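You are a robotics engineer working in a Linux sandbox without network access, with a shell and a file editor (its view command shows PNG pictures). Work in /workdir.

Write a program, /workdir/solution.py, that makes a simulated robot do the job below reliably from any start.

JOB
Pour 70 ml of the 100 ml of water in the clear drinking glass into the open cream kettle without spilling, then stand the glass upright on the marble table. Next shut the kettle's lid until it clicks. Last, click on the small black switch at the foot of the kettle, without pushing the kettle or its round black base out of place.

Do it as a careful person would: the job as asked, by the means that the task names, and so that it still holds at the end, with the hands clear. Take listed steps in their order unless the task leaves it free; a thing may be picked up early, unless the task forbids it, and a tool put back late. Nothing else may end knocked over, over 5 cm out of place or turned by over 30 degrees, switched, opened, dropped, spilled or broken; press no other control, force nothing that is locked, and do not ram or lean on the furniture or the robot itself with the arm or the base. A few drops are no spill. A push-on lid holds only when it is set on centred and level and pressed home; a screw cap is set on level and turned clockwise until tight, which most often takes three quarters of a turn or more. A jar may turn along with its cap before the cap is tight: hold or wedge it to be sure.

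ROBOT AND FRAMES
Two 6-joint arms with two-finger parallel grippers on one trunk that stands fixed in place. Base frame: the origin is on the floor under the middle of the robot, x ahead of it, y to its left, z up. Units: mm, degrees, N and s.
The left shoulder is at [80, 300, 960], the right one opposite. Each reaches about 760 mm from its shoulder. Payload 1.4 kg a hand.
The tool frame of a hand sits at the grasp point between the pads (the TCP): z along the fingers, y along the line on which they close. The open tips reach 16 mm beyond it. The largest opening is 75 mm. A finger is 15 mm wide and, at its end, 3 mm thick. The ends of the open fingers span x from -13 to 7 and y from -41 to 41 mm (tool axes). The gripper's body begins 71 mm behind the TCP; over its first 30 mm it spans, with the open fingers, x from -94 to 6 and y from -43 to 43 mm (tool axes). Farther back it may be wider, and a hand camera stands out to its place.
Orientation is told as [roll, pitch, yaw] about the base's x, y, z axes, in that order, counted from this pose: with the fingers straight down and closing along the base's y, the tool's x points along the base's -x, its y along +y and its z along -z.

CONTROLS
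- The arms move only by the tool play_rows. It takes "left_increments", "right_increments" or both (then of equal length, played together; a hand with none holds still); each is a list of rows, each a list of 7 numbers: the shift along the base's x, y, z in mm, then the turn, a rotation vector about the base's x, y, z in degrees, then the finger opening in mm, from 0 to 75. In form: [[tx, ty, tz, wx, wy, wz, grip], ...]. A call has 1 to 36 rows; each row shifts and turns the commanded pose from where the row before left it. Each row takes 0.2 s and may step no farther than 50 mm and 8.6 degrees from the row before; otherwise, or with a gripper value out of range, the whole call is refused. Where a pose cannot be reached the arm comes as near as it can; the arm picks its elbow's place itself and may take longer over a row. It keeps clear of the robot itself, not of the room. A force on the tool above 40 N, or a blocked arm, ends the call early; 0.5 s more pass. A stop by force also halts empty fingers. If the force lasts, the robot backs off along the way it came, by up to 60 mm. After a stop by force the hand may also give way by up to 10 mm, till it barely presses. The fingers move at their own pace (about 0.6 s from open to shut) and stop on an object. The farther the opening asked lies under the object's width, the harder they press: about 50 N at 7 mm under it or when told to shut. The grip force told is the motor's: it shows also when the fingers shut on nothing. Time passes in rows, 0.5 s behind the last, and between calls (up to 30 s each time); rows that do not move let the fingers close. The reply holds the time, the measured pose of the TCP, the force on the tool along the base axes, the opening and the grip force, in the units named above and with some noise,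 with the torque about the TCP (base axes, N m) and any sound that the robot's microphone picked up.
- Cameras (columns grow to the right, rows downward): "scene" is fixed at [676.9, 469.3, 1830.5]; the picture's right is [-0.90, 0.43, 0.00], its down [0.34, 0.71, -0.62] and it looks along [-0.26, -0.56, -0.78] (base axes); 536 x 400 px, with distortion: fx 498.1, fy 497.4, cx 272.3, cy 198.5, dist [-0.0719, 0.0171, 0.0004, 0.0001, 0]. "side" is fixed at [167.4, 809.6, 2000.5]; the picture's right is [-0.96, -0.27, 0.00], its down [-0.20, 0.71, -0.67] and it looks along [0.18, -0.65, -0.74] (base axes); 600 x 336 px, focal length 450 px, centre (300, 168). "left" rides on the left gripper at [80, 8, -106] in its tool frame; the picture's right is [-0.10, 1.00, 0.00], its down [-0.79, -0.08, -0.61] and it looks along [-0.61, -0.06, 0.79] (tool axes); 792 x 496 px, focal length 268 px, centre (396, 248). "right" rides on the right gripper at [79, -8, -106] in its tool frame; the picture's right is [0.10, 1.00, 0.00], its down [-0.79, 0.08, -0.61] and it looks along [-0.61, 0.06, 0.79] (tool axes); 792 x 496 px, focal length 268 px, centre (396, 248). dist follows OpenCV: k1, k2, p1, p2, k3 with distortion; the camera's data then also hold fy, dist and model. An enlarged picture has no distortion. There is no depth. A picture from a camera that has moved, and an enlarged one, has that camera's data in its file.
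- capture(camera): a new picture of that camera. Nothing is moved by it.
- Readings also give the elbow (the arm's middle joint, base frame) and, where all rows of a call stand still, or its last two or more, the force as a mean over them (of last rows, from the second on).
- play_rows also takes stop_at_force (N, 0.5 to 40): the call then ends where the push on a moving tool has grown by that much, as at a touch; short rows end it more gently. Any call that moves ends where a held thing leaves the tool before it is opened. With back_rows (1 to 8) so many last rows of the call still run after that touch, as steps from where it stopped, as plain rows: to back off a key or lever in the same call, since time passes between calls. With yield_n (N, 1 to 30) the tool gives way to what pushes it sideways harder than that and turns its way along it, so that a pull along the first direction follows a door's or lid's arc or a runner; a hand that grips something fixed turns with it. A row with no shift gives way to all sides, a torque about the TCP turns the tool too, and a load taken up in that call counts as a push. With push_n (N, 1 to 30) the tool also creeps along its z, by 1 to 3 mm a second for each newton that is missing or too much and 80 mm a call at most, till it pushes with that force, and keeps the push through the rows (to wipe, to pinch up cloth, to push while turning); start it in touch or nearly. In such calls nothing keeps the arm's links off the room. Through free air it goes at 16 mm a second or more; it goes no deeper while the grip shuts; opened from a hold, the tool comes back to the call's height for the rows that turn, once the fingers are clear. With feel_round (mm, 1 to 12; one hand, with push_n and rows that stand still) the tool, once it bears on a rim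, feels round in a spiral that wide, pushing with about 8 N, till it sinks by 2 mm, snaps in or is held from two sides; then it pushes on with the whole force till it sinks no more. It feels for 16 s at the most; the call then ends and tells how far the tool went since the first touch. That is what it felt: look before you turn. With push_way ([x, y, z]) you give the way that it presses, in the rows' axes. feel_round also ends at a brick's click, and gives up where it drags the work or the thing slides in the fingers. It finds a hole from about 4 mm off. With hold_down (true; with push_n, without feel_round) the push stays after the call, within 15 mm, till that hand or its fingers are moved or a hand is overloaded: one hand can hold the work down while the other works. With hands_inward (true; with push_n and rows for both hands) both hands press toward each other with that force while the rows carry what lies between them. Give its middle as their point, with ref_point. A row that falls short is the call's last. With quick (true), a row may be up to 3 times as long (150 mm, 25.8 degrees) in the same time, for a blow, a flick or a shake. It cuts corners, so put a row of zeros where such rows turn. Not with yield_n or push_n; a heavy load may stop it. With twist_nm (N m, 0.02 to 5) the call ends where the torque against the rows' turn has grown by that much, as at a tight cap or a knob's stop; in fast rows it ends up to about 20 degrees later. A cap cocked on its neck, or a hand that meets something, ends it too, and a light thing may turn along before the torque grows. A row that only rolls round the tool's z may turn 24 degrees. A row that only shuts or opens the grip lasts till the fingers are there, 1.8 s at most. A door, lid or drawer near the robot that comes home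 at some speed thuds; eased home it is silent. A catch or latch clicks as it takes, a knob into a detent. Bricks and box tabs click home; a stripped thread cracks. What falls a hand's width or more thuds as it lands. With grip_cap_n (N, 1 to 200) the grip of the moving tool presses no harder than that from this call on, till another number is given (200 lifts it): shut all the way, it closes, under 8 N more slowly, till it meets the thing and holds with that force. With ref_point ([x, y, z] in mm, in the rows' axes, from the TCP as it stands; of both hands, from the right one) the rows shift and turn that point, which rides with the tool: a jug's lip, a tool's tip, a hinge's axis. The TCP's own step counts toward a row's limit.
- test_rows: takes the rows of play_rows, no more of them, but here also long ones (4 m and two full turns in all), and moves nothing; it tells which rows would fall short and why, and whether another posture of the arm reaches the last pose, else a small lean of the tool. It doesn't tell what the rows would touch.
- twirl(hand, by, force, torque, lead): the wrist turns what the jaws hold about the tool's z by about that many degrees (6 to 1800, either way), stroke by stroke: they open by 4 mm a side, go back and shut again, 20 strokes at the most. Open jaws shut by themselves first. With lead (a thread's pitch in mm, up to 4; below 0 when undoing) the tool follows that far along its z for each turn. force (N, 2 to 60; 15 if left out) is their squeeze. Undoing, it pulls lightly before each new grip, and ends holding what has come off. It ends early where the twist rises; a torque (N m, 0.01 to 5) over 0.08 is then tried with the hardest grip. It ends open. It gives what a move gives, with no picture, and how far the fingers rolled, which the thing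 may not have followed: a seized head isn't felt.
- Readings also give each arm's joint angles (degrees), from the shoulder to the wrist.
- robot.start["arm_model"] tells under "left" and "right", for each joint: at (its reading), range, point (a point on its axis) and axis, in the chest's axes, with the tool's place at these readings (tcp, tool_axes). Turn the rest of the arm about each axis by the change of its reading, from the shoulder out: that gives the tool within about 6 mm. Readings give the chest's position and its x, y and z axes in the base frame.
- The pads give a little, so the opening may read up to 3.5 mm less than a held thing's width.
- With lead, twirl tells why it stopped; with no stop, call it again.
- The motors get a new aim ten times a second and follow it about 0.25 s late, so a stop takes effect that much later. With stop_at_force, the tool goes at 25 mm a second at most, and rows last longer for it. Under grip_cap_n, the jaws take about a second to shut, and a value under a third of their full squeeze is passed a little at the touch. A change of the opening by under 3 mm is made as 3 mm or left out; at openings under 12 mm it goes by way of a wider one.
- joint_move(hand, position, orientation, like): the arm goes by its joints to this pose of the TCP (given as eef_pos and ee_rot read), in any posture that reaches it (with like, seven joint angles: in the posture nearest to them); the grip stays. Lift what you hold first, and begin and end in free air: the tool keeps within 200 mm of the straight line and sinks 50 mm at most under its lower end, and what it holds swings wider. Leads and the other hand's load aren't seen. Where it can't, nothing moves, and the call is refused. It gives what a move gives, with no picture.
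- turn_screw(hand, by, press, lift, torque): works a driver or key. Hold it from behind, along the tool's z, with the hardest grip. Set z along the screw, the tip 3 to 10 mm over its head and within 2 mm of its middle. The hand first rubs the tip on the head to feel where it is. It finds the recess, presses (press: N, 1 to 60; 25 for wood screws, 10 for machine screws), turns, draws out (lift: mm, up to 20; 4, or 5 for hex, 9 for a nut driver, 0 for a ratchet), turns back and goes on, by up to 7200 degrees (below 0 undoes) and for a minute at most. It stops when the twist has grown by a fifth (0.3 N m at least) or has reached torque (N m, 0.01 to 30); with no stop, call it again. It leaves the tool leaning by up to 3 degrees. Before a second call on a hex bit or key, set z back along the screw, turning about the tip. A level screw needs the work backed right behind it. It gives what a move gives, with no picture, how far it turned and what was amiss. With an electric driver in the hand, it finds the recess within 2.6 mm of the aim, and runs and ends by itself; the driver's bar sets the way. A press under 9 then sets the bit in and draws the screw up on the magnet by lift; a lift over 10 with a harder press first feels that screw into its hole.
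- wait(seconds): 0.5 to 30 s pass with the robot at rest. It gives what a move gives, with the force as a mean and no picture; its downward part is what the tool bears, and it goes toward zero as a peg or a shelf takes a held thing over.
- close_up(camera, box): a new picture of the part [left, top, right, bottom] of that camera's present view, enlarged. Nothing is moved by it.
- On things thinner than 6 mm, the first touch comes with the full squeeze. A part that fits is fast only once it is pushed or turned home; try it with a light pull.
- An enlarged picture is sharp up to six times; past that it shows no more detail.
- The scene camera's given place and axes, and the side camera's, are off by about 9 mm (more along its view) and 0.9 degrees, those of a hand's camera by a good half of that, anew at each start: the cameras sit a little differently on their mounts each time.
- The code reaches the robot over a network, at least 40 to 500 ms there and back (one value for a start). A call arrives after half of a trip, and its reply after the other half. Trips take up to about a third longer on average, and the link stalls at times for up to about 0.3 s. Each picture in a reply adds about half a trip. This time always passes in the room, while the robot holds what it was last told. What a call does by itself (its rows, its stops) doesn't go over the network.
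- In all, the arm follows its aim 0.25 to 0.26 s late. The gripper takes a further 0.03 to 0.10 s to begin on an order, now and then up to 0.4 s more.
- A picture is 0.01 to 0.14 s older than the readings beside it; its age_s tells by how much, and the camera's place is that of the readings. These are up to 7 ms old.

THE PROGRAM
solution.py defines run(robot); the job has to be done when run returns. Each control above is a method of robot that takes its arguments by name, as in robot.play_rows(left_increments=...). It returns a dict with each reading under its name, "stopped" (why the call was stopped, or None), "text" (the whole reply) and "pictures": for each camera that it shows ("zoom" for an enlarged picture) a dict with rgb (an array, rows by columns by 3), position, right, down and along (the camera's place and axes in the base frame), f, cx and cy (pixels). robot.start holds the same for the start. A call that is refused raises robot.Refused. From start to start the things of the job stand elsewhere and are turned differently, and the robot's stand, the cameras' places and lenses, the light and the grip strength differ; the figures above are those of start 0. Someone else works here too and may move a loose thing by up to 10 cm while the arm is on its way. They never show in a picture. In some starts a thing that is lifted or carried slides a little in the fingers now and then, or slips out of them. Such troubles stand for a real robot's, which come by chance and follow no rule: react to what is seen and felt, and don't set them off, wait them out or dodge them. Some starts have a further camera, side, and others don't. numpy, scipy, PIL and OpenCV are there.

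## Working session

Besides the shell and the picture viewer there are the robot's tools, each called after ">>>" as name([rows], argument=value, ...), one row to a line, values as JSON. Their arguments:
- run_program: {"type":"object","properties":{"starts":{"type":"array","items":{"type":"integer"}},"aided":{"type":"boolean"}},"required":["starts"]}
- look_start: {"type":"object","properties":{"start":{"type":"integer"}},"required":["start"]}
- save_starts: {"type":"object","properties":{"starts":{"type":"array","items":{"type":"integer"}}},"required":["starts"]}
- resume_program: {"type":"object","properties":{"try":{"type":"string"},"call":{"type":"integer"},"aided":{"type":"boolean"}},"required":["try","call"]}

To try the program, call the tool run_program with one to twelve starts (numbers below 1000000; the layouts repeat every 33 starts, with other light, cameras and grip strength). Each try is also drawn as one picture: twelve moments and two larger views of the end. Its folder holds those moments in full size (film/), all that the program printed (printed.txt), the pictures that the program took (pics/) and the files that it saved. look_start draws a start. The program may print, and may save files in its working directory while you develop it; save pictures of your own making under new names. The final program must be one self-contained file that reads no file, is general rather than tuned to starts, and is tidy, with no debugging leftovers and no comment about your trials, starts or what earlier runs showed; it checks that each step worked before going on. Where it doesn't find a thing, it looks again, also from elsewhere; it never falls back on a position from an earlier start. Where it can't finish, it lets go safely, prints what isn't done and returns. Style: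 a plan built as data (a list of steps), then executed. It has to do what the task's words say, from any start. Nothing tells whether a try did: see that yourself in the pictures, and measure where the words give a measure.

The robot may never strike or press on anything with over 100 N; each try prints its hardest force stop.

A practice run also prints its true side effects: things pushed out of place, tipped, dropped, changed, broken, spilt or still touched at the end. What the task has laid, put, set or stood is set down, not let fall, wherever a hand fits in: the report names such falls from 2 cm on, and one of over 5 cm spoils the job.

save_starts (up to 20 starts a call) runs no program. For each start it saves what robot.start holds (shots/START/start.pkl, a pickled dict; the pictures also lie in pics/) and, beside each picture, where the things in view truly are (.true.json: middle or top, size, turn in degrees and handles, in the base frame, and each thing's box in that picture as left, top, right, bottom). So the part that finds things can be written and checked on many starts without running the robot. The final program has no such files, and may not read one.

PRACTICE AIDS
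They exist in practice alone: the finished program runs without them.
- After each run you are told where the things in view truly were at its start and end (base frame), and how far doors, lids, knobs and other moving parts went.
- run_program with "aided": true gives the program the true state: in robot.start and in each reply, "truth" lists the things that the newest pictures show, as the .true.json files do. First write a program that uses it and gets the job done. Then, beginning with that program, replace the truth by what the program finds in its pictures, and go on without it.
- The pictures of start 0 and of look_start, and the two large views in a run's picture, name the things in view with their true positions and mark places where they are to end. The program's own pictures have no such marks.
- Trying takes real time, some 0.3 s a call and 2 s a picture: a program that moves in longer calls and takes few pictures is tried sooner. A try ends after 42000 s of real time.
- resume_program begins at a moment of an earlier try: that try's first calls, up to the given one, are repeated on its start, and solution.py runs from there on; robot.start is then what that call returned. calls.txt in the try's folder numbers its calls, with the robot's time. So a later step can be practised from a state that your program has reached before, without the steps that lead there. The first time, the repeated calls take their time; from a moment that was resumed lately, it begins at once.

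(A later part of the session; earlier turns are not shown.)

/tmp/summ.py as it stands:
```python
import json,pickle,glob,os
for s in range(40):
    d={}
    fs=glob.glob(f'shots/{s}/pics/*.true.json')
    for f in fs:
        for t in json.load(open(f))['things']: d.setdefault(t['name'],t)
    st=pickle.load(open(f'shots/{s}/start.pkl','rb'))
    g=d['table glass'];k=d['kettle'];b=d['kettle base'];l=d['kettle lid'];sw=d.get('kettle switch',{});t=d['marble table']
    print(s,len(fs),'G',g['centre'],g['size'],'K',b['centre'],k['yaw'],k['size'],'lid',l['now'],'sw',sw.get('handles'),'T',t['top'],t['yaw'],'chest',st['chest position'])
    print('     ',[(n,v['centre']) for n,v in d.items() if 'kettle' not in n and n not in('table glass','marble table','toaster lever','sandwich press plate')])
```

```bash
cd /workdir; sed -i "s/t=d\['marble table'\]/t=d.get('marble table',{'top':0,'yaw':0})/" /tmp/summ.py; python3 /tmp/summ.py | grep -v '^   ' | cut -c1-200; cat > /tmp/cams.py <<'E'
import pickle,numpy as np
np.set_printoptions(precision=2,suppress=True,linewidth=200)
for s in range(40):
    st=pickle.load(open(f'shots/{s}/start.pkl','rb'))
    p=st['pictures']
    print(s,list(p),[(k,p[k]['position'],p[k]['along'],p[k]['f'],p[k]['rgb'].shape[:2]) for k in ('scene','side') if k in p], p['left']['f'],p['left']['rgb'].shape, 'dist' in p['left'],st['left_eef_pos'])
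E
python3 /tmp/cams.py
```

```text
0 4 G [514.0, 115.0, 905.0] [60.0, 57.0, 90.0] K [580.0, -32.0, 871.0] -90.0 [219.0, 156.0, 196.0] lid 82.0 sw [[479.0, -90.0, 902.0]] T [850.0, 200.0, 860.0] 90.0 chest [-0.0, 0.3, 960.0]
1 4 G [559.0, 67.0, 905.0] [60.0, 57.0, 90.0] K [680.0, -82.0, 871.0] -90.0 [219.0, 156.0, 196.0] lid 82.0 sw [[579.0, -140.0, 902.0]] T [950.0, 150.0, 860.0] 90.0 chest [-0.0, 0.1, 960.0]
2 4 G [627.0, 120.0, 905.0] [60.0, 57.0, 90.0] K [630.0, -32.0, 871.0] -90.0 [219.0, 156.0, 196.0] lid 82.0 sw [[529.0, -90.0, 902.0]] T [900.0, 200.0, 860.0] 90.0 chest [0.1, 0.1, 960.0]
3 4 G [575.0, 121.0, 905.0] [60.0, 57.0, 90.0] K [630.0, -32.0, 871.0] -90.0 [219.0, 156.0, 196.0] lid 82.0 sw [[529.0, -90.0, 902.0]] T [900.0, 200.0, 860.0] 90.0 chest [0.0, 0.1, 959.9]
4 4 G [528.0, 159.0, 905.0] [60.0, 57.0, 90.0] K [580.0, 18.0, 871.0] -90.0 [219.0, 156.0, 196.0] lid 82.0 sw [[479.0, -40.0, 902.0]] T [850.0, 250.0, 860.0] 90.0 chest [-0.0, 0.1, 959.8]
5 4 G [567.0, 57.0, 905.0] [60.0, 57.0, 90.0] K [680.0, -82.0, 871.0] -90.0 [219.0, 156.0, 196.0] lid 82.0 sw [[579.0, -140.0, 902.0]] T [950.0, 150.0, 860.0] 90.0 chest [-0.1, -0.2, 960.1]
6 4 G [623.0, 162.0, 905.0] [60.0, 57.0, 90.0] K [680.0, 18.0, 871.0] -90.0 [219.0, 156.0, 196.0] lid 82.0 sw [[579.0, -40.0, 902.0]] T [950.0, 250.0, 860.0] 90.0 chest [0.0, -0.0, 959.8]
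7 4 G [464.0, 55.0, 905.0] [60.0, 57.0, 90.0] K [580.0, -82.0, 871.0] -90.0 [219.0, 156.0, 196.0] lid 82.0 sw [[479.0, -140.0, 902.0]] T [850.0, 150.0, 860.0] 90.0 chest [-0.1, -0.0, 960.0]
8 4 G [553.0, 161.0, 905.0] [60.0, 57.0, 90.0] K [680.0, -32.0, 871.0] -90.0 [219.0, 156.0, 196.0] lid 82.0 sw [[579.0, -90.0, 902.0]] T [950.0, 200.0, 860.0] 90.0 chest [-0.0, -0.0, 960.1]
9 4 G [572.0, 163.0, 905.0] [60.0, 57.0, 90.0] K [630.0, 18.0, 871.0] -90.0 [219.0, 156.0, 196.0] lid 82.0 sw [[529.0, -40.0, 902.0]] T [900.0, 250.0, 860.0] 90.0 chest [-0.1, 0.0, 960.1]
10 4 G [549.0, 116.0, 905.0] [60.0, 57.0, 90.0] K [630.0, -32.0, 871.0] -90.0 [219.0, 156.0, 196.0] lid 82.0 sw [[529.0, -90.0, 902.0]] T [900.0, 200.0, 860.0] 90.0 chest [0.1, 0.2, 960.0]
11 4 G [545.0, 114.0, 905.0] [60.0, 57.0, 90.0] K [630.0, -32.0, 871.0] -90.0 [219.0, 156.0, 196.0] lid 82.0 sw [[529.0, -90.0, 902.0]] T [900.0, 200.0, 860.0] 90.0 chest [-0.2, 0.1, 959.9]
12 4 G [503.0, 159.0, 905.0] [60.0, 57.0, 90.0] K [630.0, 18.0, 871.0] -90.0 [219.0, 156.0, 196.0] lid 82.0 sw [[529.0, -40.0, 902.0]] T [900.0, 250.0, 860.0] 90.0 chest [-0.0, -0.0, 960.0]
13 4 G [554.0, 64.0, 905.0] [60.0, 57.0, 90.0] K [630.0, -82.0, 871.0] -90.0 [219.0, 156.0, 196.0] lid 82.0 sw [[529.0, -140.0, 902.0]] T [900.0, 150.0, 860.0] 90.0 chest [0.2, -0.1, 960.0]
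14 4 G [519.0, 115.0, 905.0] [60.0, 57.0, 90.0] K [630.0, -32.0, 871.0] -90.0 [219.0, 156.0, 196.0] lid 82.0 sw [[529.0, -90.0, 902.0]] T 0 0 chest [0.1, -0.0, 960.1]
15 4 G [567.0, 118.0, 905.0] [60.0, 57.0, 90.0] K [630.0, -32.0, 871.0] -90.0 [219.0, 156.0, 196.0] lid 82.0 sw [[529.0, -90.0, 902.0]] T [900.0, 200.0, 860.0] 90.0 chest [0.1, -0.0, 959.9]
16 4 G [557.0, 136.0, 905.0] [60.0, 57.0, 90.0] K [680.0, -32.0, 871.0] -90.0 [219.0, 156.0, 196.0] lid 82.0 sw [[579.0, -90.0, 902.0]] T [950.0, 200.0, 860.0] 90.0 chest [0.1, 0.1, 960.0]
17 4 G [603.0, 114.0, 905.0] [60.0, 57.0, 90.0] K [680.0, -32.0, 871.0] -90.0 [219.0, 156.0, 196.0] lid 82.0 sw [[579.0, -90.0, 902.0]] T [950.0, 200.0, 860.0] 90.0 chest [0.0, 0.1, 960.0]
18 4 G [573.0, 59.0, 905.0] [60.0, 57.0, 90.0] K [630.0, -82.0, 871.0] -90.0 [219.0, 156.0, 196.0] lid 82.0 sw [[529.0, -140.0, 902.0]] T [900.0, 150.0, 860.0] 90.0 chest [-0.0, 0.0, 959.9]
19 4 G [504.0, 154.0, 905.0] [60.0, 57.0, 90.0] K [630.0, -32.0, 871.0] -90.0 [219.0, 156.0, 196.0] lid 82.0 sw [[529.0, -90.0, 902.0]] T [900.0, 200.0, 860.0] 90.0 chest [0.1, -0.1, 959.9]
20 4 G [553.0, 167.0, 905.0] [60.0, 57.0, 90.0] K [680.0, -32.0, 871.0] -90.0 [219.0, 156.0, 196.0] lid 82.0 sw [[579.0, -90.0, 902.0]] T [950.0, 200.0, 860.0] 90.0 chest [0.1, 0.2, 959.8]
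21 4 G [507.0, 115.0, 905.0] [60.0, 57.0, 90.0] K [580.0, -32.0, 871.0] -90.0 [219.0, 156.0, 196.0] lid 82.0 sw [[479.0, -90.0, 902.0]] T [850.0, 200.0, 860.0] 90.0 chest [-0.0, 0.0, 960.0]
22 4 G [513.0, 172.0, 905.0] [60.0, 57.0, 90.0] K [580.0, 18.0, 871.0] -90.0 [219.0, 156.0, 196.0] lid 82.0 sw [[479.0, -40.0, 902.0]] T [850.0, 250.0, 860.0] 90.0 chest [0.1, -0.0, 959.8]
23 4 G [595.0, 156.0, 905.0] [60.0, 57.0, 90.0] K [630.0, 18.0, 871.0] -90.0 [219.0, 156.0, 196.0] lid 82.0 sw [[529.0, -40.0, 902.0]] T [900.0, 250.0, 860.0] 90.0 chest [0.1, 0.1, 960.0]
24 4 G [517.0, 53.0, 905.0] [60.0, 57.0, 90.0] K [580.0, -82.0, 871.0] -90.0 [219.0, 156.0, 196.0] lid 82.0 sw [[479.0, -140.0, 902.0]] T [850.0, 150.0, 860.0] 90.0 chest [-0.1, -0.0, 960.0]
25 4 G [546.0, 60.0, 905.0] [60.0, 57.0, 90.0] K [630.0, -82.0, 871.0] -90.0 [219.0, 156.0, 196.0] lid 82.0 sw [[529.0, -140.0, 902.0]] T [900.0, 150.0, 860.0] 90.0 chest [-0.2, -0.1, 960.1]
26 4 G [510.0, 63.0, 905.0] [60.0, 57.0, 90.0] K [630.0, -82.0, 871.0] -90.0 [219.0, 156.0, 196.0] lid 82.0 sw [[529.0, -140.0, 902.0]] T [900.0, 150.0, 860.0] 90.0 chest [-0.0, 0.2, 959.9]
27 4 G [505.0, 179.0, 905.0] [60.0, 57.0, 90.0] K [630.0, -32.0, 871.0] -90.0 [219.0, 156.0, 196.0] lid 82.0 sw [[529.0, -90.0, 902.0]] T [900.0, 200.0, 860.0] 90.0 chest [0.1, -0.0, 960.1]
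28 4 G [596.0, 125.0, 905.0] [60.0, 57.0, 90.0] K [630.0, -32.0, 871.0] -90.0 [219.0, 156.0, 196.0] lid 82.0 sw [[529.0, -90.0, 902.0]] T [900.0, 200.0, 860.0] 90.0 chest [-0.0, -0.1, 960.0]
29 4 G [563.0, 71.0, 905.0] [60.0, 57.0, 90.0] K [630.0, -82.0, 871.0] -90.0 [219.0, 156.0, 196.0] lid 82.0 sw [[529.0, -140.0, 902.0]] T [900.0, 150.0, 860.0] 90.0 chest [0.0, -0.0, 959.8]
30 4 G [590.0, 121.0, 905.0] [60.0, 57.0, 90.0] K [630.0, -32.0, 871.0] -90.0 [219.0, 156.0, 196.0] lid 82.0 sw [[529.0, -90.0, 902.0]] T [900.0, 200.0, 860.0] 90.0 chest [0.1, 0.0, 960.0]
31 4 G [570.0, 61.0, 905.0] [60.0, 57.0, 90.0] K [680.0, -82.0, 871.0] -90.0 [219.0, 156.0, 196.0] lid 82.0 sw [[579.0, -140.0, 902.0]] T [950.0, 150.0, 860.0] 90.0 chest [-0.0, -0.1, 960.1]
32 4 G [583.0, 111.0, 905.0] [60.0, 57.0, 90.0] K [630.0, -32.0, 871.0] -90.0 [219.0, 156.0, 196.0] lid 82.0 sw [[529.0, -90.0, 902.0]] T 0 0 chest [-0.2, 0.1, 960.1]
33 4 G [514.0, 115.0, 905.0] [60.0, 57.0, 90.0] K [580.0, -32.0, 871.0] -90.0 [219.0, 156.0, 196.0] lid 82.0 sw [[479.0, -90.0, 902.0]] T [850.0, 200.0, 860.0] 90.0 chest [0.1, 0.2, 960.0]
34 4 G [559.0, 67.0, 905.0] [60.0, 57.0, 90.0] K [680.0, -82.0, 871.0] -90.0 [219.0, 156.0, 196.0] lid 82.0 sw [[579.0, -140.0, 902.0]] T [950.0, 150.0, 860.0] 90.0 chest [-0.0, 0.0, 959.9]
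35 4 G [627.0, 120.0, 905.0] [60.0, 57.0, 90.0] K [630.0, -32.0, 871.0] -90.0 [219.0, 156.0, 196.0] lid 82.0 sw [[529.0, -90.0, 902.0]] T [900.0, 200.0, 860.0] 90.0 chest [-0.0, 0.0, 960.1]
36 4 G [575.0, 121.0, 905.0] [60.0, 57.0, 90.0] K [630.0, -32.0, 871.0] -90.0 [219.0, 156.0, 196.0] lid 82.0 sw [[529.0, -90.0, 902.0]] T [900.0, 200.0, 860.0] 90.0 chest [-0.1, 0.1, 959.9]
37 4 G [528.0, 159.0, 905.0] [60.0, 57.0, 90.0] K [580.0, 18.0, 871.0] -90.0 [219.0, 156.0, 196.0] lid 82.0 sw [[479.0, -40.0, 902.0]] T [850.0, 250.0, 860.0] 90.0 chest [-0.1, 0.0, 960.0]
38 4 G [567.0, 57.0, 905.0] [60.0, 57.0, 90.0] K [680.0, -82.0, 871.0] -90.0 [219.0, 156.0, 196.0] lid 82.0 sw [[579.0, -140.0, 902.0]] T [950.0, 150.0, 860.0] 90.0 chest [0.1, -0.1, 959.9]
39 4 G [623.0, 162.0, 905.0] [60.0, 57.0, 90.0] K [680.0, 18.0, 871.0] -90.0 [219.0, 156.0, 196.0] lid 82.0 sw [[579.0, -40.0, 902.0]] T [950.0, 250.0, 860.0] 90.0 chest [0.1, -0.0, 959.9]
0 ['scene', 'right', 'left', 'side'] [('scene', array([ 676.9,  469.3, 1830.5]), array([-0.26, -0.56, -0.78]), 498.1, (400, 536)), ('side', array([ 167.4,  809.6, 2000.5]), array([ 0.18, -0.65, -0.74]), 449.8, (336, 600))] 268.1 (496, 792, 3) False [307.3, 300.8, 885.1]
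1 ['scene', 'right', 'left', 'side'] [('scene', array([ 182.3,  501.2, 1746.5]), array([ 0.33, -0.59, -0.74]), 330.8, (400, 536)), ('side', array([ 826. ,  453.1, 1819.4]), array([-0.34, -0.57, -0.74]), 461.6, (336, 600))] 268.1 (496, 792, 3) False [397.5, 299.7, 885.1]
2 ['scene', 'right', 'left', 'side'] [('scene', array([ 633.9,  797.2, 2074.3]), array([-0.11, -0.65, -0.75]), 498.1, (400, 536)), ('side', array([  30.8,  659.1, 2073.8]), array([ 0.34, -0.51, -0.79]), 437.3, (336, 600))] 268.1 (496, 792, 3) False [305.3, 300.1, 885.1]
3 ['scene', 'right', 'left', 'side'] [('scene', array([ 529.7,  836. , 2045.2]), array([-0.04, -0.69, -0.72]), 498.1, (400, 536)), ('side', array([ -69.9,  613.1, 2044.7]), array([ 0.41, -0.49, -0.77]), 435.5, (336, 600))] 268.1 (496, 792, 3) False [308.9, 299.8, 885.2]
4 ['scene', 'right', 'left', 'side'] [('scene', array([ 471.1,  780.9, 2070.1]), array([-0.03, -0.64, -0.77]), 498.1, (400, 536)), ('side', array([ -87.9,  567.5, 2069.8]), array([ 0.4 , -0.46, -0.79]), 461.6, (336, 600))] 268.1 (496, 792, 3) False [305.0, 300.1, 883.6]
5 ['scene', 'right', 'left', 'side'] [('scene', array([ 515.2,  506.2, 1841.5]), array([-0.  , -0.65, -0.76]), 498.1, (400, 536)), ('side', array([ 765.3, -459.7, 1840.2]), array([-0.27,  0.44, -0.86]), 445.0, (336, 600))] 268.1 (496, 792, 3) False [398.5, 299.1, 885.5]
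6 ['scene', 'right', 'left', 'side'] [('scene', array([ 618.4,  480.7, 2258.6]), array([-0.06, -0.37, -0.93]), 498.1, (400, 536)), ('side', array([ 381.5, -470.9, 1848. ]), array([ 0.22,  0.6 , -0.77]), 461.6, (336, 600))] 268.1 (496, 792, 3) False [397.6, 301.6, 884.6]
7 ['scene', 'right', 'left', 'side'] [('scene', array([ 569.8,  235.7, 1962.3]), array([-0.17, -0.35, -0.92]), 498.1, (400, 536)), ('side', array([ 155. ,  612.6, 1674.7]), array([ 0.25, -0.7 , -0.67]), 299.1, (336, 600))] 268.1 (496, 792, 3) False [305.3, 300.8, 886.8]
8 ['scene', 'right', 'left', 'side'] [('scene', array([ 836.1,  438. , 1820.6]), array([-0.37, -0.51, -0.77]), 498.1, (400, 536)), ('side', array([ 942.9, -624.7, 2095.3]), array([-0.34,  0.46, -0.82]), 461.6, (336, 600))] 268.1 (496, 792, 3) False [397.1, 299.8, 885.4]
9 ['scene', 'right', 'left', 'side'] [('scene', array([ 696.7,  432.2, 2280.8]), array([-0.16, -0.34, -0.93]), 498.1, (400, 536)), ('side', array([ 433.3,  666.7, 1717.2]), array([ 0.04, -0.75, -0.66]), 428.3, (336, 600))] 268.1 (496, 792, 3) False [306.0, 299.8, 884.2]
10 ['scene', 'right', 'left', 'side'] [('scene', array([ 593.4,  287.7, 1971.7]), array([-0.12, -0.35, -0.93]), 498.1, (400, 536)), ('side', array([ 540.4,  751.7, 1600.3]), array([-0.07, -0.86, -0.51]), 438.4, (336, 600))] 268.1 (496, 792, 3) False [306.6, 300.2, 884.7]
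11 ['scene', 'right', 'left', 'side'] [('scene', array([ 553. ,  341.4, 1954.6]), array([-0.08, -0.4 , -0.91]), 498.1, (400, 536)), ('side', array([ 357.7,  906.7, 1965. ]), array([ 0.08, -0.75, -0.65]), 461.6, (336, 600))] 268.1 (496, 792, 3) False [308.3, 302.0, 886.4]
12 ['scene', 'right', 'left', 'side'] [('scene', array([ 784.2,  816.6, 2011.3]), array([-0.26, -0.65, -0.71]), 498.1, (400, 536)), ('side', array([ -17.3,  464.2, 1692.5]), array([ 0.49, -0.54, -0.69]), 307.3, (336, 600))] 268.1 (496, 792, 3) False [306.7, 302.3, 885.3]
13 ['scene', 'right', 'left', 'side'] [('scene', array([ 884.4,  913.3, 1873.8]), array([-0.31, -0.76, -0.57]), 498.1, (400, 536)), ('side', array([ 124.4,  917. , 1873. ]), array([ 0.24, -0.73, -0.63]), 429.9, (336, 600))] 268.1 (496, 792, 3) False [305.5, 297.9, 884.3]
14 ['scene', 'right', 'left', 'side'] [('scene', array([ 604. ,  323.3, 1955.5]), array([-0.15, -0.39, -0.91]), 498.1, (400, 536)), ('side', array([ 766.7,  930.5, 1901. ]), array([-0.23, -0.76, -0.61]), 461.6, (336, 600))] 268.1 (496, 792, 3) False [304.1, 301.3, 886.4]
15 ['scene', 'right', 'left', 'side'] [('scene', array([ 603.8,  339.3, 1954.2]), array([-0.12, -0.4 , -0.91]), 498.1, (400, 536)), ('side', array([ -53.8,  648.1, 2036.6]), array([ 0.39, -0.52, -0.76]), 432.7, (336, 600))] 268.1 (496, 792, 3) False [303.4, 301.8, 885.2]
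16 ['scene', 'right', 'left', 'side'] [('scene', array([ 564.2,  708.2, 2125.2]), array([-0.04, -0.59, -0.81]), 498.1, (400, 536)), ('side', array([ 279.2, -568.3, 1738.5]), array([ 0.28,  0.6 , -0.75]), 327.2, (336, 600))] 268.1 (496, 792, 3) False [398.4, 299.1, 885.2]
17 ['scene', 'right', 'left', 'side'] [('scene', array([ 821.3,  571.2, 1737.2]), array([-0.32, -0.67, -0.67]), 498.1, (400, 536)), ('side', array([ 251.8,  837.4, 1975.6]), array([ 0.19, -0.67, -0.72]), 446.4, (336, 600))] 268.1 (496, 792, 3) False [399.2, 301.8, 885.2]
18 ['scene', 'right', 'left', 'side'] [('scene', array([ 426.9,  559. , 1823.6]), array([ 0.05, -0.7 , -0.72]), 498.1, (400, 536)), ('side', array([ 344. , -584.6, 1784.9]), array([ 0.2 ,  0.65, -0.73]), 461.6, (336, 600))] 268.1 (496, 792, 3) False [301.9, 301.8, 888.4]
19 ['scene', 'right', 'left', 'side'] [('scene', array([ 183.5,  529.9, 1776.3]), array([ 0.28, -0.58, -0.77]), 340.8, (400, 536)), ('side', array([ 739.6,  936.7, 1898.8]), array([-0.22, -0.76, -0.62]), 461.6, (336, 600))] 268.1 (496, 792, 3) False [305.8, 302.8, 884.7]
20 ['scene', 'right', 'left', 'side'] [('scene', array([ 902.6,  789.5, 1984. ]), array([-0.32, -0.64, -0.7 ]), 498.1, (400, 536)), ('side', array([ 323.7,  581.1, 1740.7]), array([ 0.19, -0.65, -0.74]), 313.1, (336, 600))] 268.1 (496, 792, 3) False [398.9, 299.3, 885.3]
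21 ['scene', 'right', 'left', 'side'] [('scene', array([ 619.5,  287.8, 1940.6]), array([-0.21, -0.36, -0.91]), 498.1, (400, 536)), ('side', array([  78.6,  737.3, 2034.4]), array([ 0.25, -0.59, -0.77]), 445.3, (336, 600))] 268.1 (496, 792, 3) False [305.6, 302.4, 884.9]
22 ['scene', 'right', 'left', 'side'] [('scene', array([ 627.9,  719. , 1581.5]), array([-0.23, -0.82, -0.52]), 443.6, (400, 536)), ('side', array([1798.3, -335.7, 1960.9]), array([-0.81,  0.23, -0.53]), 461.6, (336, 600))] 268.1 (496, 792, 3) False [305.1, 298.6, 884.9]
23 ['scene', 'right', 'left', 'side'] [('scene', array([  81.5,  796.5, 1986.2]), array([ 0.29, -0.62, -0.73]), 486.6, (400, 536)), ('side', array([ 691.5,  614. , 1747.6]), array([-0.21, -0.68, -0.7 ]), 459.7, (336, 600))] 268.1 (496, 792, 3) False [305.2, 301.1, 884.2]
24 ['scene', 'right', 'left', 'side'] [('scene', array([ 690.4,  394.9, 2264.8]), array([-0.19, -0.37, -0.91]), 498.1, (400, 536)), ('side', array([ 157.4,  485.1, 1793.4]), array([ 0.25, -0.57, -0.78]), 301.5, (336, 600))] 268.1 (496, 792, 3) False [307.0, 299.7, 884.6]
25 ['scene', 'right', 'left', 'side'] [('scene', array([ 583.2,  258.3, 1985.4]), array([-0.1 , -0.35, -0.93]), 498.1, (400, 536)), ('side', array([  76.7,  617. , 2124.6]), array([ 0.27, -0.5 , -0.82]), 426.7, (336, 600))] 268.1 (496, 792, 3) False [304.9, 302.2, 884.6]
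26 ['scene', 'right', 'left', 'side'] [('scene', array([ 583.7,  249.1, 1980.1]), array([-0.13, -0.35, -0.93]), 498.1, (400, 536)), ('side', array([ 806.8, -541.7, 1759.6]), array([-0.38,  0.53, -0.76]), 404.6, (336, 600))] 268.1 (496, 792, 3) False [306.0, 298.0, 885.4]
27 ['scene', 'right', 'left', 'side'] [('scene', array([ 749.7,  599.8, 1726. ]), array([-0.33, -0.67, -0.67]), 490.1, (400, 536)), ('side', array([ 161.5,  831.6, 1983.8]), array([ 0.22, -0.65, -0.72]), 442.6, (336, 600))] 268.1 (496, 792, 3) False [305.6, 299.8, 884.2]
28 ['scene', 'right', 'left', 'side'] [('scene', array([ 413. ,  297.6, 1967.8]), array([ 0.07, -0.39, -0.92]), 498.1, (400, 536)), ('side', array([ 426.2, -575.8, 1803.2]), array([ 0.08,  0.66, -0.74]), 461.6, (336, 600))] 268.1 (496, 792, 3) False [302.5, 300.3, 890.0]
29 ['scene', 'right', 'left', 'side'] [('scene', array([  79.1,  794.7, 1986.5]), array([ 0.27, -0.64, -0.72]), 456.6, (400, 536)), ('side', array([ 689.3,  615. , 1748.3]), array([-0.22, -0.73, -0.65]), 461.6, (336, 600))] 268.1 (496, 792, 3) False [306.5, 302.6, 885.3]
30 ['scene', 'right', 'left', 'side'] [('scene', array([ 522.6, -131.8, 2015.8]), array([-0.05,  0.1 , -0.99]), 498.1, (400, 536)), ('side', array([ 319.6,  531. , 1825.4]), array([ 0.17, -0.65, -0.74]), 461.6, (336, 600))] 268.1 (496, 792, 3) False [306.3, 300.5, 884.4]
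31 ['scene', 'right', 'left', 'side'] [('scene', array([ 706.5,  306. , 1935.7]), array([-0.21, -0.42, -0.88]), 498.1, (400, 536)), ('side', array([ 259.6,  698.4, 2094.8]), array([ 0.18, -0.57, -0.8 ]), 437.3, (336, 600))] 268.1 (496, 792, 3) False [397.2, 300.7, 885.6]
32 ['scene', 'right', 'left', 'side'] [('scene', array([ 739. ,  501. , 1829.1]), array([-0.26, -0.59, -0.77]), 498.1, (400, 536)), ('side', array([   8.1,  549. , 1627.9]), array([ 0.48, -0.62, -0.62]), 298.5, (336, 600))] 268.1 (496, 792, 3) False [306.2, 300.0, 884.3]
33 ['scene', 'right', 'left', 'side'] [('scene', array([ 495.1,  329. , 1940. ]), array([-0.06, -0.4 , -0.91]), 498.1, (400, 536)), ('side', array([-344.1,  846.2, 2263.2]), array([ 0.45, -0.53, -0.72]), 461.6, (336, 600))] 268.1 (496, 792, 3) False [307.1, 300.2, 884.7]
34 ['scene', 'right', 'left', 'side'] [('scene', array([ 589.2,  288.5, 1955.8]), array([-0.08, -0.4 , -0.91]), 498.1, (400, 536)), ('side', array([ 506.3, -509.3, 1841.8]), array([ 0.04,  0.55, -0.84]), 461.6, (336, 600))] 268.1 (496, 792, 3) False [398.2, 299.9, 885.6]
35 ['scene', 'right', 'left', 'side'] [('scene', array([ 700.8,  434.6, 2279.6]), array([-0.14, -0.36, -0.92]), 498.1, (400, 536)), ('side', array([ 129.7,  614.8, 1657.7]), array([ 0.36, -0.67, -0.65]), 301.2, (336, 600))] 268.1 (496, 792, 3) False [305.0, 300.4, 884.4]
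36 ['scene', 'right', 'left', 'side'] [('scene', array([ 595.9,  756.3, 2108.6]), array([-0.08, -0.62, -0.78]), 498.1, (400, 536)), ('side', array([ 430.7, -539.2, 1834.2]), array([ 0.08,  0.62, -0.78]), 461.6, (336, 600))] 268.1 (496, 792, 3) False [308.9, 299.6, 885.4]
37 ['scene', 'right', 'left', 'side'] [('scene', array([ 344.9,  638. , 1713.3]), array([ 0.09, -0.75, -0.66]), 464.1, (400, 536)), ('side', array([ -82.1, -738.9, 1943.5]), array([ 0.42,  0.58, -0.7 ]), 450.3, (336, 600))] 268.1 (496, 792, 3) False [304.9, 299.9, 883.8]
38 ['scene', 'right', 'left', 'side'] [('scene', array([ 630.2,  277.9, 1955.1]), array([-0.12, -0.39, -0.91]), 498.1, (400, 536)), ('side', array([ 724.3, -497.3, 1824.7]), array([-0.23,  0.49, -0.84]), 457.6, (336, 600))] 268.1 (496, 792, 3) False [398.3, 297.1, 885.5]
39 ['scene', 'right', 'left', 'side'] [('scene', array([ 686.5,  456.1, 2261.9]), array([-0.11, -0.36, -0.93]), 498.1, (400, 536)), ('side', array([ 832. , -424.9, 1844.2]), array([-0.33,  0.47, -0.82]), 461.6, (336, 600))] 268.1 (496, 792, 3) False [397.3, 299.5, 884.6]
```

```bash
cd /workdir; mkdir -p /tmp/v; cat > /tmp/mont.py <<'E'
import pickle,numpy as np,cv2
for cam in('scene','side'):
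  for part in range(2):
    ims=[]
    for s in range(part*16,part*16+16):
        st=pickle.load(open(f'shots/{s}/start.pkl','rb'))
        im=st['pictures'][cam]['rgb'][...,::-1].copy() if cam in st['pictures'] else np.zeros((336,600,3),np.uint8)
        im=cv2.resize(im,(500,int(500*im.shape[0]/im.shape[1])))
        cv2.putText(im,str(s),(5,20),0,0.7,(0,255,255),2); ims.append(im)
    h=max(i.shape[0] for i in ims); ims=[cv2.copyMakeBorder(i,0,h-i.shape[0],0,0,0) for i in ims]
    cv2.imwrite(f'/tmp/v/{cam}{part}.png',np.vstack([np.hstack(ims[i*4:i*4+4]) for i in range(4)]))
E
python3 /tmp/mont.py
```

```text
(no output)
```

View /tmp/v/scene0.png

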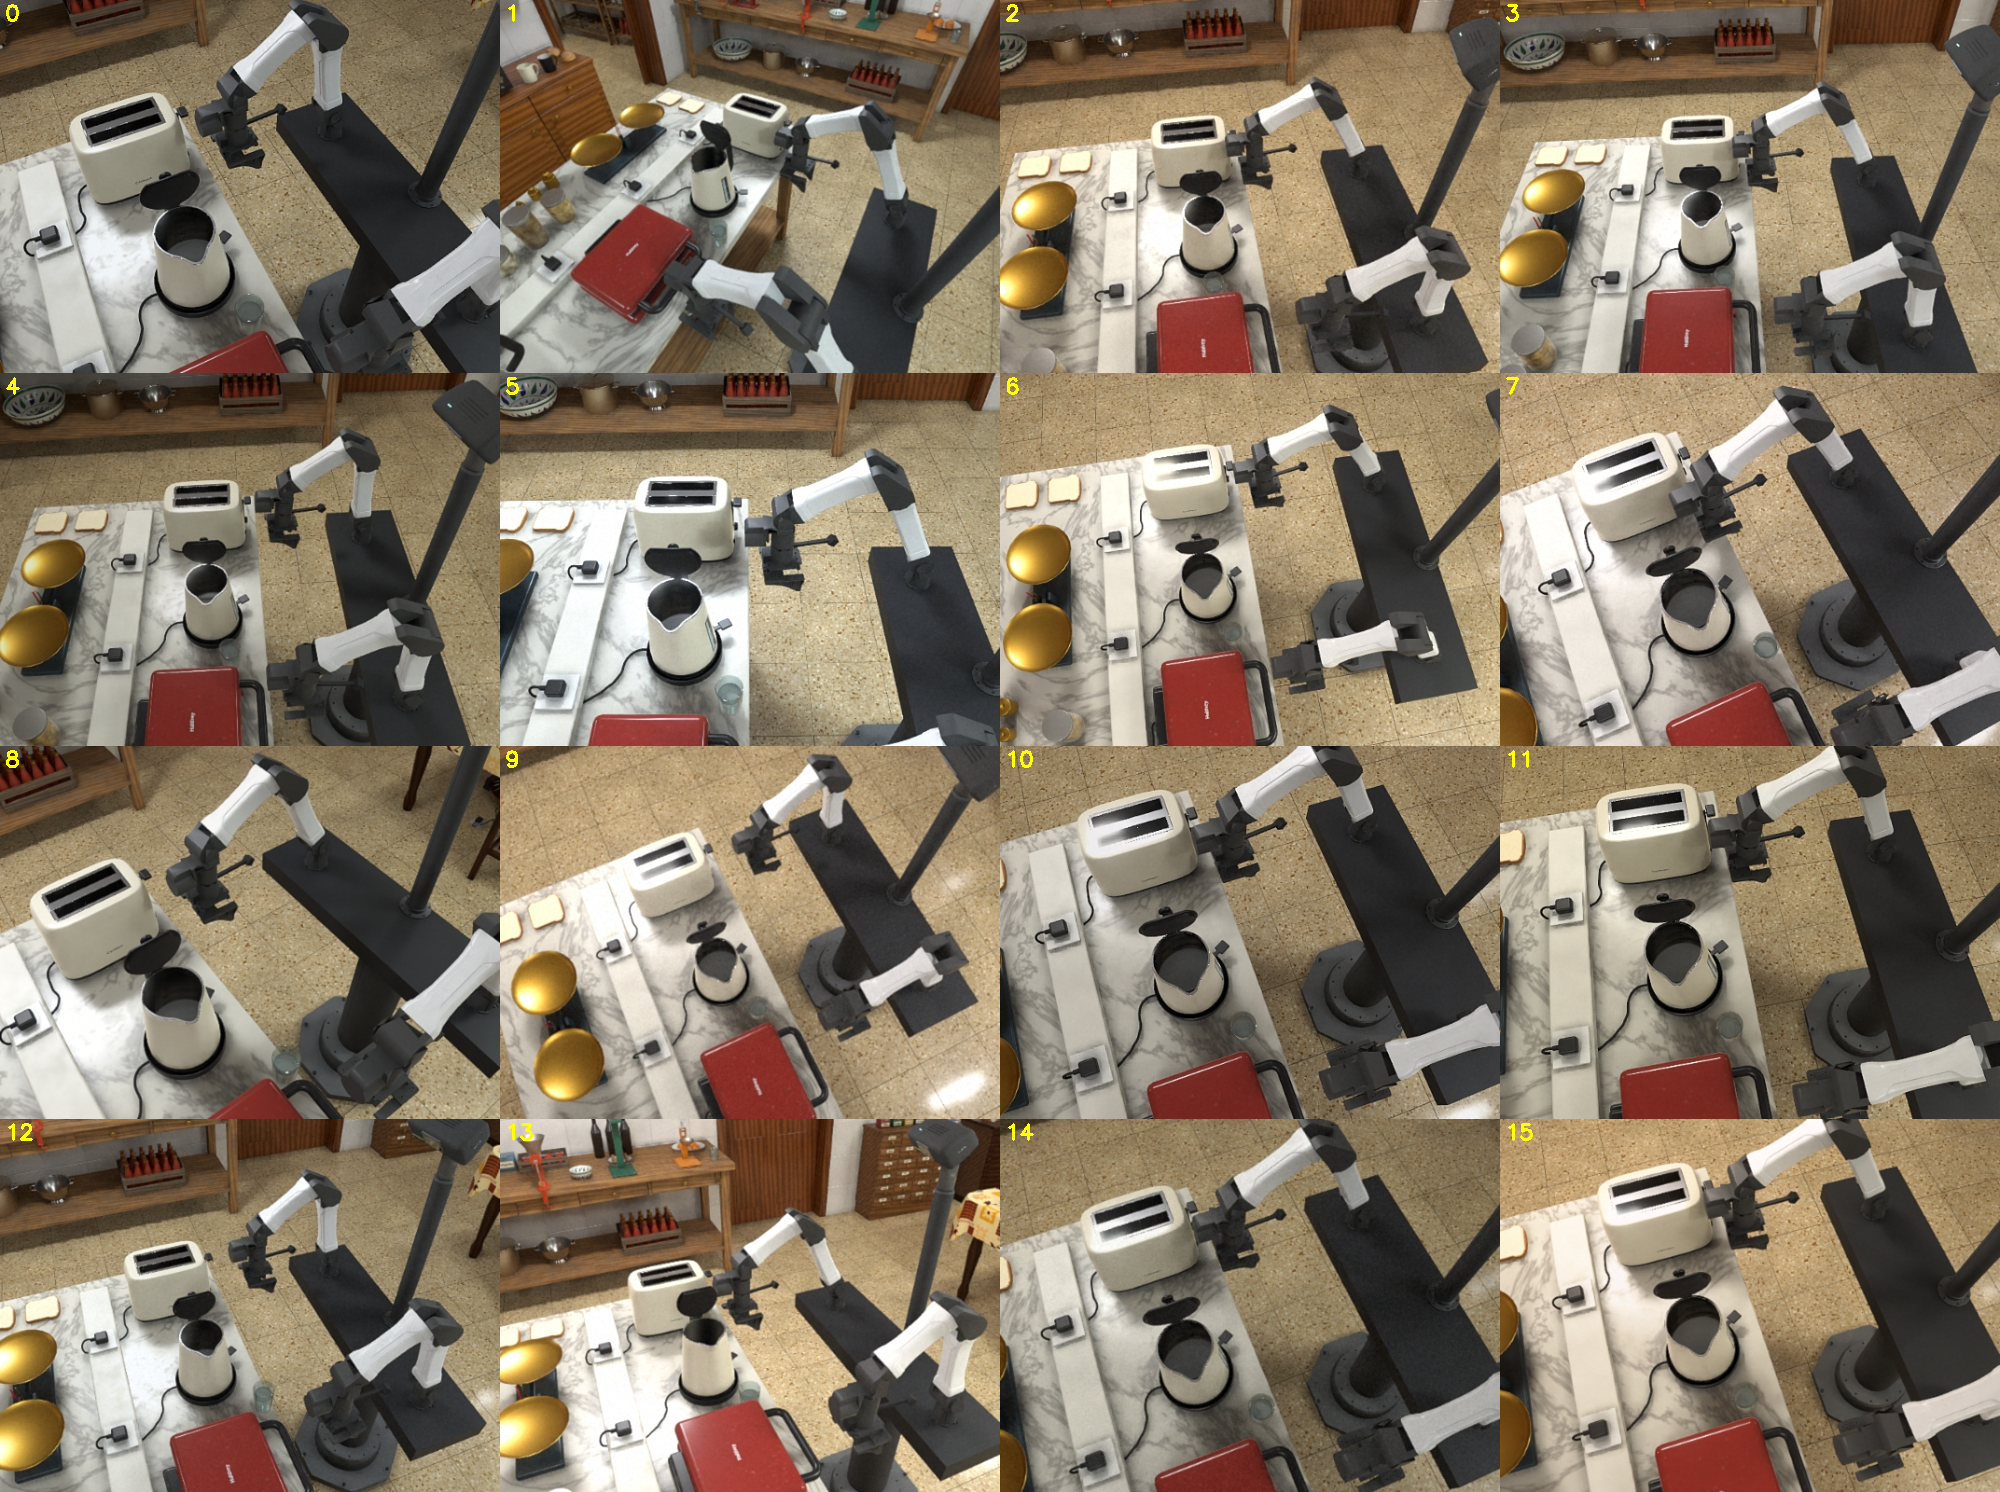

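```bash
mkdir -p /workdir/dev; cd /workdir/dev; cat > kin.py <<'E'
import numpy as np, pickle
from scipy.spatial.transform import Rotation as Rot
from scipy.optimize import least_squares
R0=np.diag([-1.,1,-1])
def rot_from_rpy(rpy): return Rot.from_euler('xyz',rpy,degrees=True).as_matrix()@R0
def rpy_from_rot(R): return Rot.from_matrix(R@R0.T).as_euler('xyz',degrees=True)
def rv(v): return Rot.from_rotvec(np.radians(v)).as_matrix()
class Arm:
    def __init__(s,st,hand):
        m=st['arm_model'][hand]; s.idx=[0,1,3,4,5,6]
        s.at=np.array(m['at'])[s.idx]; s.rng=np.array(m['range'])[s.idx]
        s.pt=np.array(m['point'])[s.idx]+np.array([0,0,960.]); s.ax=np.array(m['axis'])[s.idx]
        s.ax/=np.linalg.norm(s.ax,axis=1)[:,None]
        s.tcp=np.array(m['tcp'])+np.array([0,0,960.]); s.R=np.array(m['tool_axes']).T
    def fk(s,q,pts=False):
        R=np.eye(3);t=np.zeros(3);P=[]
        for i in range(6):
            P.append(R@s.pt[i]+t)
            Ri=rv(s.ax[i]*(q[i]-s.at[i]))
            t=R@(s.pt[i]-Ri@s.pt[i])+t; R=R@Ri
        if pts: return R@s.tcp+t,R@s.R,np.array(P)
        return R@s.tcp+t,R@s.R
    def ik(s,p,R,q0=None):
        q0=s.at if q0 is None else q0
        def f(q):
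            pp,RR=s.fk(q); return np.r_[pp-p,200*Rot.from_matrix(RR@R.T).as_rotvec()]
        r=least_squares(f,np.clip(q0,s.rng[:,0]+.1,s.rng[:,1]-.1),bounds=(s.rng[:,0],s.rng[:,1]))
        return r.x,np.linalg.norm(r.fun)
def tool(az,down,roll=0):
    "fingers point toward azimuth az (deg, from +x toward +y), down deg under the level; roll about z"
    return rv([0,0,az])@rv([0,-(90-down),0])@R0@rv([0,0,roll])
st0=pickle.load(open('/workdir/shots/0/start.pkl','rb'))
L=Arm(st0,'left'); Rr=Arm(st0,'right')
E
python3 -c "
from kin import *
np.set_printoptions(precision=1,suppress=True)
print(L.fk(L.at)); 
for p,R in [([330,200,1100],tool(-20,60)),([330,200,1100],tool(-20,80)),([380,200,1200],tool(-20,80)),([400,200,1150],tool(-30,70)),([514,115,915],tool(-22,35)),([514,115,915],tool(0,35)),([627,120,915],tool(-18,35)),([580,40,1120],tool(-25,35))]:
    print(p,L.ik(np.array(p,float),R))
"
cat > /workdir/solution.py <<'E'
import numpy as np, pickle, json
from scipy.spatial.transform import Rotation as Rot
R0=np.diag([-1.,1,-1])
def rot_from_rpy(rpy): return Rot.from_euler('xyz',rpy,degrees=True).as_matrix()@R0
def rv(v): return Rot.from_rotvec(np.radians(v)).as_matrix()
def tool(az,down,roll=0): return rv([0,0,az])@rv([0,-(90-down),0])@R0@rv([0,0,roll])
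def proj(c,p):
    d=np.array(p)-c['position']; z=d@c['along']; return c['cx']+c['f']*(d@c['right'])/z,c['cy']+c['f']*(d@c['down'])/z
def run(robot):
    st=robot.start
    print(json.dumps(st['truth'],default=str)[:6000])
    print([a for a in dir(robot) if not a.startswith('_')])
    T={t['name']:t for t in (st['truth']['things'] if isinstance(st['truth'],dict) else st['truth'])}
    g=np.array(T['table glass']['centre']);k=np.array(T['kettle base']['centre'])
    for cam in('scene','side'):
        for p,h in((g,35),(k+[0,0,150],90),(k+[-90,-50,30],35)):
            u,v=proj(st['pictures'][cam],p)
            r=robot.close_up(camera=cam,box=[int(u-h),int(v-h),int(u+h),int(v+h)])
            print({a:(b if a!='rgb' else b.shape) for a,b in r['pictures']['zoom'].items()})
    print(r['text'])
    cur={h:[np.array(st[h+'_eef_pos']),rot_from_rpy(st[h+'_ee_rot'])] for h in('left','right')}
    def go(h,p,R):
        p=np.array(p,float);d=p-cur[h][0];w=np.degrees(Rot.from_matrix(R@cur[h][1].T).as_rotvec())
        n=int(max(np.linalg.norm(d)/30,np.linalg.norm(w)/6))+1
        r=robot.play_rows(**{h+'_increments':[[*(d/n),*(w/n),75]]*n+[[0]*6+[75]]*2})
        cur[h]=[p,R]; print('GO',h,p,list(r['pictures']),r['text']); return r
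    go('left',[307,300,1100],tool(0,90))
    go('left',[400,200,1150],tool(-30,70))
    robot.capture(camera='left')
    go('left',g+[-110,45,130],tool(-22,45))
    robot.capture(camera='left')
    robot.capture(camera='side')
    go('left',g+[-70,28,65],tool(-22,40))
    robot.capture(camera='left')
    go('right',[307,-300,1100],tool(0,90))
    go('right',[400,-200,1050],tool(30,60))
    robot.capture(camera='right')
    go('right',[420,-130,960],tool(30,50))
    robot.capture(camera='right')
    robot.capture(camera='scene')
    robot.close_up(camera='side',box=[240,60,440,320])
E
```

```text
(array([307.2, 300.7, 884.9]), array([[-1.,  0.,  0.],
       [ 0.,  1.,  0.],
       [-0.,  0., -1.]]))
[330, 200, 1100] (array([20.4, -9. , 87.1, 71.9, 90.2,  0.3]), np.float64(1.01936652033803e-11))
[330, 200, 1100] (array([20.3,  5.3, 72.7, 88. , 90.1,  0.3]), np.float64(17.991498091269133))
[380, 200, 1200] (array([17.5,  8.6, 54.7, 88. , 89.7, -2.4]), np.float64(80.89233339015475))
[400, 200, 1150] (array([ 15.9,  14.1,  52. ,  88. ,  85.3, -12.9]), np.float64(27.298938116594528))
[514, 115, 915] (array([ 22.2,  17.3, 115.7,  -8. ,  90.2,   0.1]), np.float64(3.938147151614419e-14))
[514, 115, 915] (array([ 28.3,  19.5, 111.7,  -2.7, 112.9,  17.2]), np.float64(3.6306442049161696e-13))
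[627, 120, 915] (array([17.5, 38.3, 83.6,  3.1, 89.6, -0.3]), np.float64(2.644784597609758e-13))
[580, 40, 1120] (array([26.9, 43.5, 25.8, 55.7, 91.6,  1.1]), np.float64(1.4662047151754972e-12))
```

>>> run_program(starts=[0], aided=true)

```text
start 0: the program ran to its end; ended at 15 s after 21 calls; force stops 0; side effects: none; picture: runs/003_start0/film.png
truly, at the start (base frame, mm): table glass middle [514.0, 115.0, 905.0], turned -112.0 degrees; kettle middle [580.0, -63.0, 974.0], turned -90.0 degrees; marble table top [850.0, 200.0, 860.0], turned 90.0 degrees; kettle lid middle [581.0, -85.0, 1132.0], turned to 82.0 degrees (shut 0.0, open 82.0); kettle switch middle [483.0, -87.0, 898.0], turned to 0.0 degrees (shut 0.0, open 14.0); kettle base middle [580.0, -32.0, 871.0], turned -90.0 degrees; toaster lever middle [571.0, -400.0, 986.0], slid to -0.0 (shut 0.0, open 76.0); sandwich press plate middle [613.0, 320.0, 953.0], turned to -0.0 degrees (shut 0.0, open 100.0); toaster middle [602.0, -400.0, 955.0], turned -90.0 degrees; sandwich press middle [636.0, 320.0, 894.0], turned -90.0 degrees
truly, at the end (base frame, mm): table glass middle [514.0, 115.0, 905.0], turned -112.0 degrees; kettle middle [580.0, -63.0, 974.0], turned -90.0 degrees; marble table top [850.0, 200.0, 860.0], turned 90.0 degrees; kettle lid middle [581.0, -85.0, 1132.0], turned to 82.0 degrees (shut 0.0, open 82.0); kettle switch middle [483.0, -87.0, 898.0], turned to 0.0 degrees (shut 0.0, open 14.0); kettle base middle [580.0, -32.0, 871.0], turned -90.0 degrees; sandwich press switch middle [499.0, 210.0, 888.0], turned to -7.0 degrees (shut -7.0, open 7.0); toaster cancel button middle [465.0, -370.0, 898.0], slid to -0.0 (shut 0.0, open 2.0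); sandwich press plate middle [613.0, 320.0, 953.0], turned to -0.0 degrees (shut 0.0, open 100.0); sandwich press middle [636.0, 320.0, 894.0], turned -90.0 degrees; toaster browning dial middle [462.0, -430.0, 898.0], turned to 100.0 degrees (shut 0.0, open 250.0); toaster lever middle [571.0, -400.0, 986.0], slid to -0.0 (shut 0.0, open 76.0); toaster middle [602.0, -400.0, 955.0], turned -90.0 degrees; kettle base cord middle [802.0, 60.0, 872.0]; kettle base plug middle [850.0, 90.0, 903.0], turned 90.0 degrees; toaster cord middle [827.0, -299.0, 873.0]
truly, parts that move: kettle lid turns from 0 (shut) to 82 (open) degrees: 82 at the start, 82 to 82 on the way, 82 at the end; kettle switch turns from 0 (shut) to 14 (open) degrees: 0 at the start, 0 to 0 on the way, 0 at the end; toaster lever slides from 0 (shut) to 76 (open) mm: -0 at the start, -0 to -0 on the way, -0 at the end; sandwich press plate turns from 0 (shut) to 100 (open) degrees: -0 at the start, -0 to -0 on the way, -0 at the end; toaster browning dial turns from 0 (shut) to 250 (open) degrees: 100 at the start, 100 to 100 on the way, 100 at the end; sandwich press switch turns from -7 (shut) to 7 (open) degrees: -7 at the start, -7 to -7 on the way, -7 at the end; toaster cancel button slides from 0 (shut) to 2 (open) mm: -0 at the start, -0 to -0 on the way, -0 at the end
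t_ee_rot: [0.4, -50.8, -22.5]
left_wrist_force: [0.4, 0.7, 3.2]
left_torque: [0.02, 0.02, -0.02]
left_opening: 75.0
left_grasp_force: 0.1
left_joint angles: [22.3, 4.2, 0.0, 129.3, -4.3, 90.2, -0.1]
left_elbow: [96.0, 284.9, 1222.9]
right_eef_pos: [303.7, -298.9, 1034.0]
right_ee_rot: [0.4, -0.5, 0.1]
right_wrist_force: [-3.6, -0.7, -2.4]
right_torque: [0.02, -0.05, 0.06]
right_opening: 75.0
right_grasp_force: 0.0
right_joint angles: [0.0, 4.1, 0.0, 88.0, 87.5, 89.6, -0.1]
right_elbow: [98.9, -299.9, 1223.0]
right hand out of reach, approached as far as the arm can: row 6 (row 6: joint 4 at its end (1 is at the shoulder); short by 10.0 mm and 0.0 degrees)
right joints allow a turn about the tool's z of: [120.0, -120.0]
chest position: [-0.0, 0.3, 960.0]
chest axes: [[1.0, 0.0, 0.0], [0.0, 1.0, 0.0], [0.0, 0.0, 1.0]]
GO right [ 400. -200. 1050.] [] clock: 12.8
left_eef_pos: [445.9, 142.6, 912.2]
left_ee_rot: [0.4, -50.8, -22.5]
left_wrist_force: [-0.1, 0.2, 1.9]
left_mean force: [0.31, 0.55, 2.03]
left_torque: [0.04, 0.02, -0.02]
left_opening: 75.0
left_grasp_force: 0.0
left_joint angles: [22.3, 4.2, 0.0, 129.3, -4.3, 90.2, -0.2]
left_elbow: [96.0, 284.9, 1222.9]
right_eef_pos: [401.0, -201.0, 987.2]
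right_ee_rot: [0.3, -29.8, 29.0]
right_wrist_force: [2.9, 1.2, 2.2]
right_mean force: [2.67, -0.07, 1.3]
right_torque: [0.0, 0.03, -0.05]
right_opening: 75.0
right_grasp_force: 0.1
right_joint angles: [14.2, 0.9, 0.0, 104.1, 46.1, 82.4, -12.9]
right_elbow: [84.0, -294.1, 1224.1]
right joints allow a turn about the tool's z of: [140.0, -110.0]
chest position: [-0.0, 0.3, 960.0]
chest axes: [[1.0, 0.0, 0.0], [0.0, 1.0, 0.0], [0.0, 0.0, 1.0]]
GO right [ 420. -130.  960.] [] clock: 14.8
left_eef_pos: [445.9, 142.6, 912.2]
left_ee_rot: [0.4, -50.8, -22.5]
left_wrist_force: [0.1, 1.5, 1.9]
left_mean force: [-0.01, 0.47, 2.03]
left_torque: [0.03, 0.01, -0.01]
left_opening: 75.0
left_grasp_force: 0.1
left_joint angles: [22.3, 4.2, 0.0, 129.3, -4.3, 90.2, -0.1]
left_elbow: [96.0, 284.9, 1222.9]
right_eef_pos: [419.9, -131.3, 903.0]
right_ee_rot: [0.3, -40.6, 30.2]
right_wrist_force: [0.6, -1.1, 0.6]
right_mean force: [0.05, -0.78, 1.8]
right_torque: [-0.05, 0.04, 0.04]
right_opening: 75.0
right_grasp_force: 0.0
right_joint angles: [23.8, 6.0, 0.0, 123.3, 10.4, 85.5, -4.9]
right_elbow: [103.1, -281.1, 1223.1]
right joints allow a turn about the tool's z of: [120.0, -110.0]
chest position: [-0.0, 0.3, 960.0]
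chest axes: [[1.0, 0.0, 0.0], [0.0, 1.0, 0.0], [0.0, 0.0, 1.0]]
```

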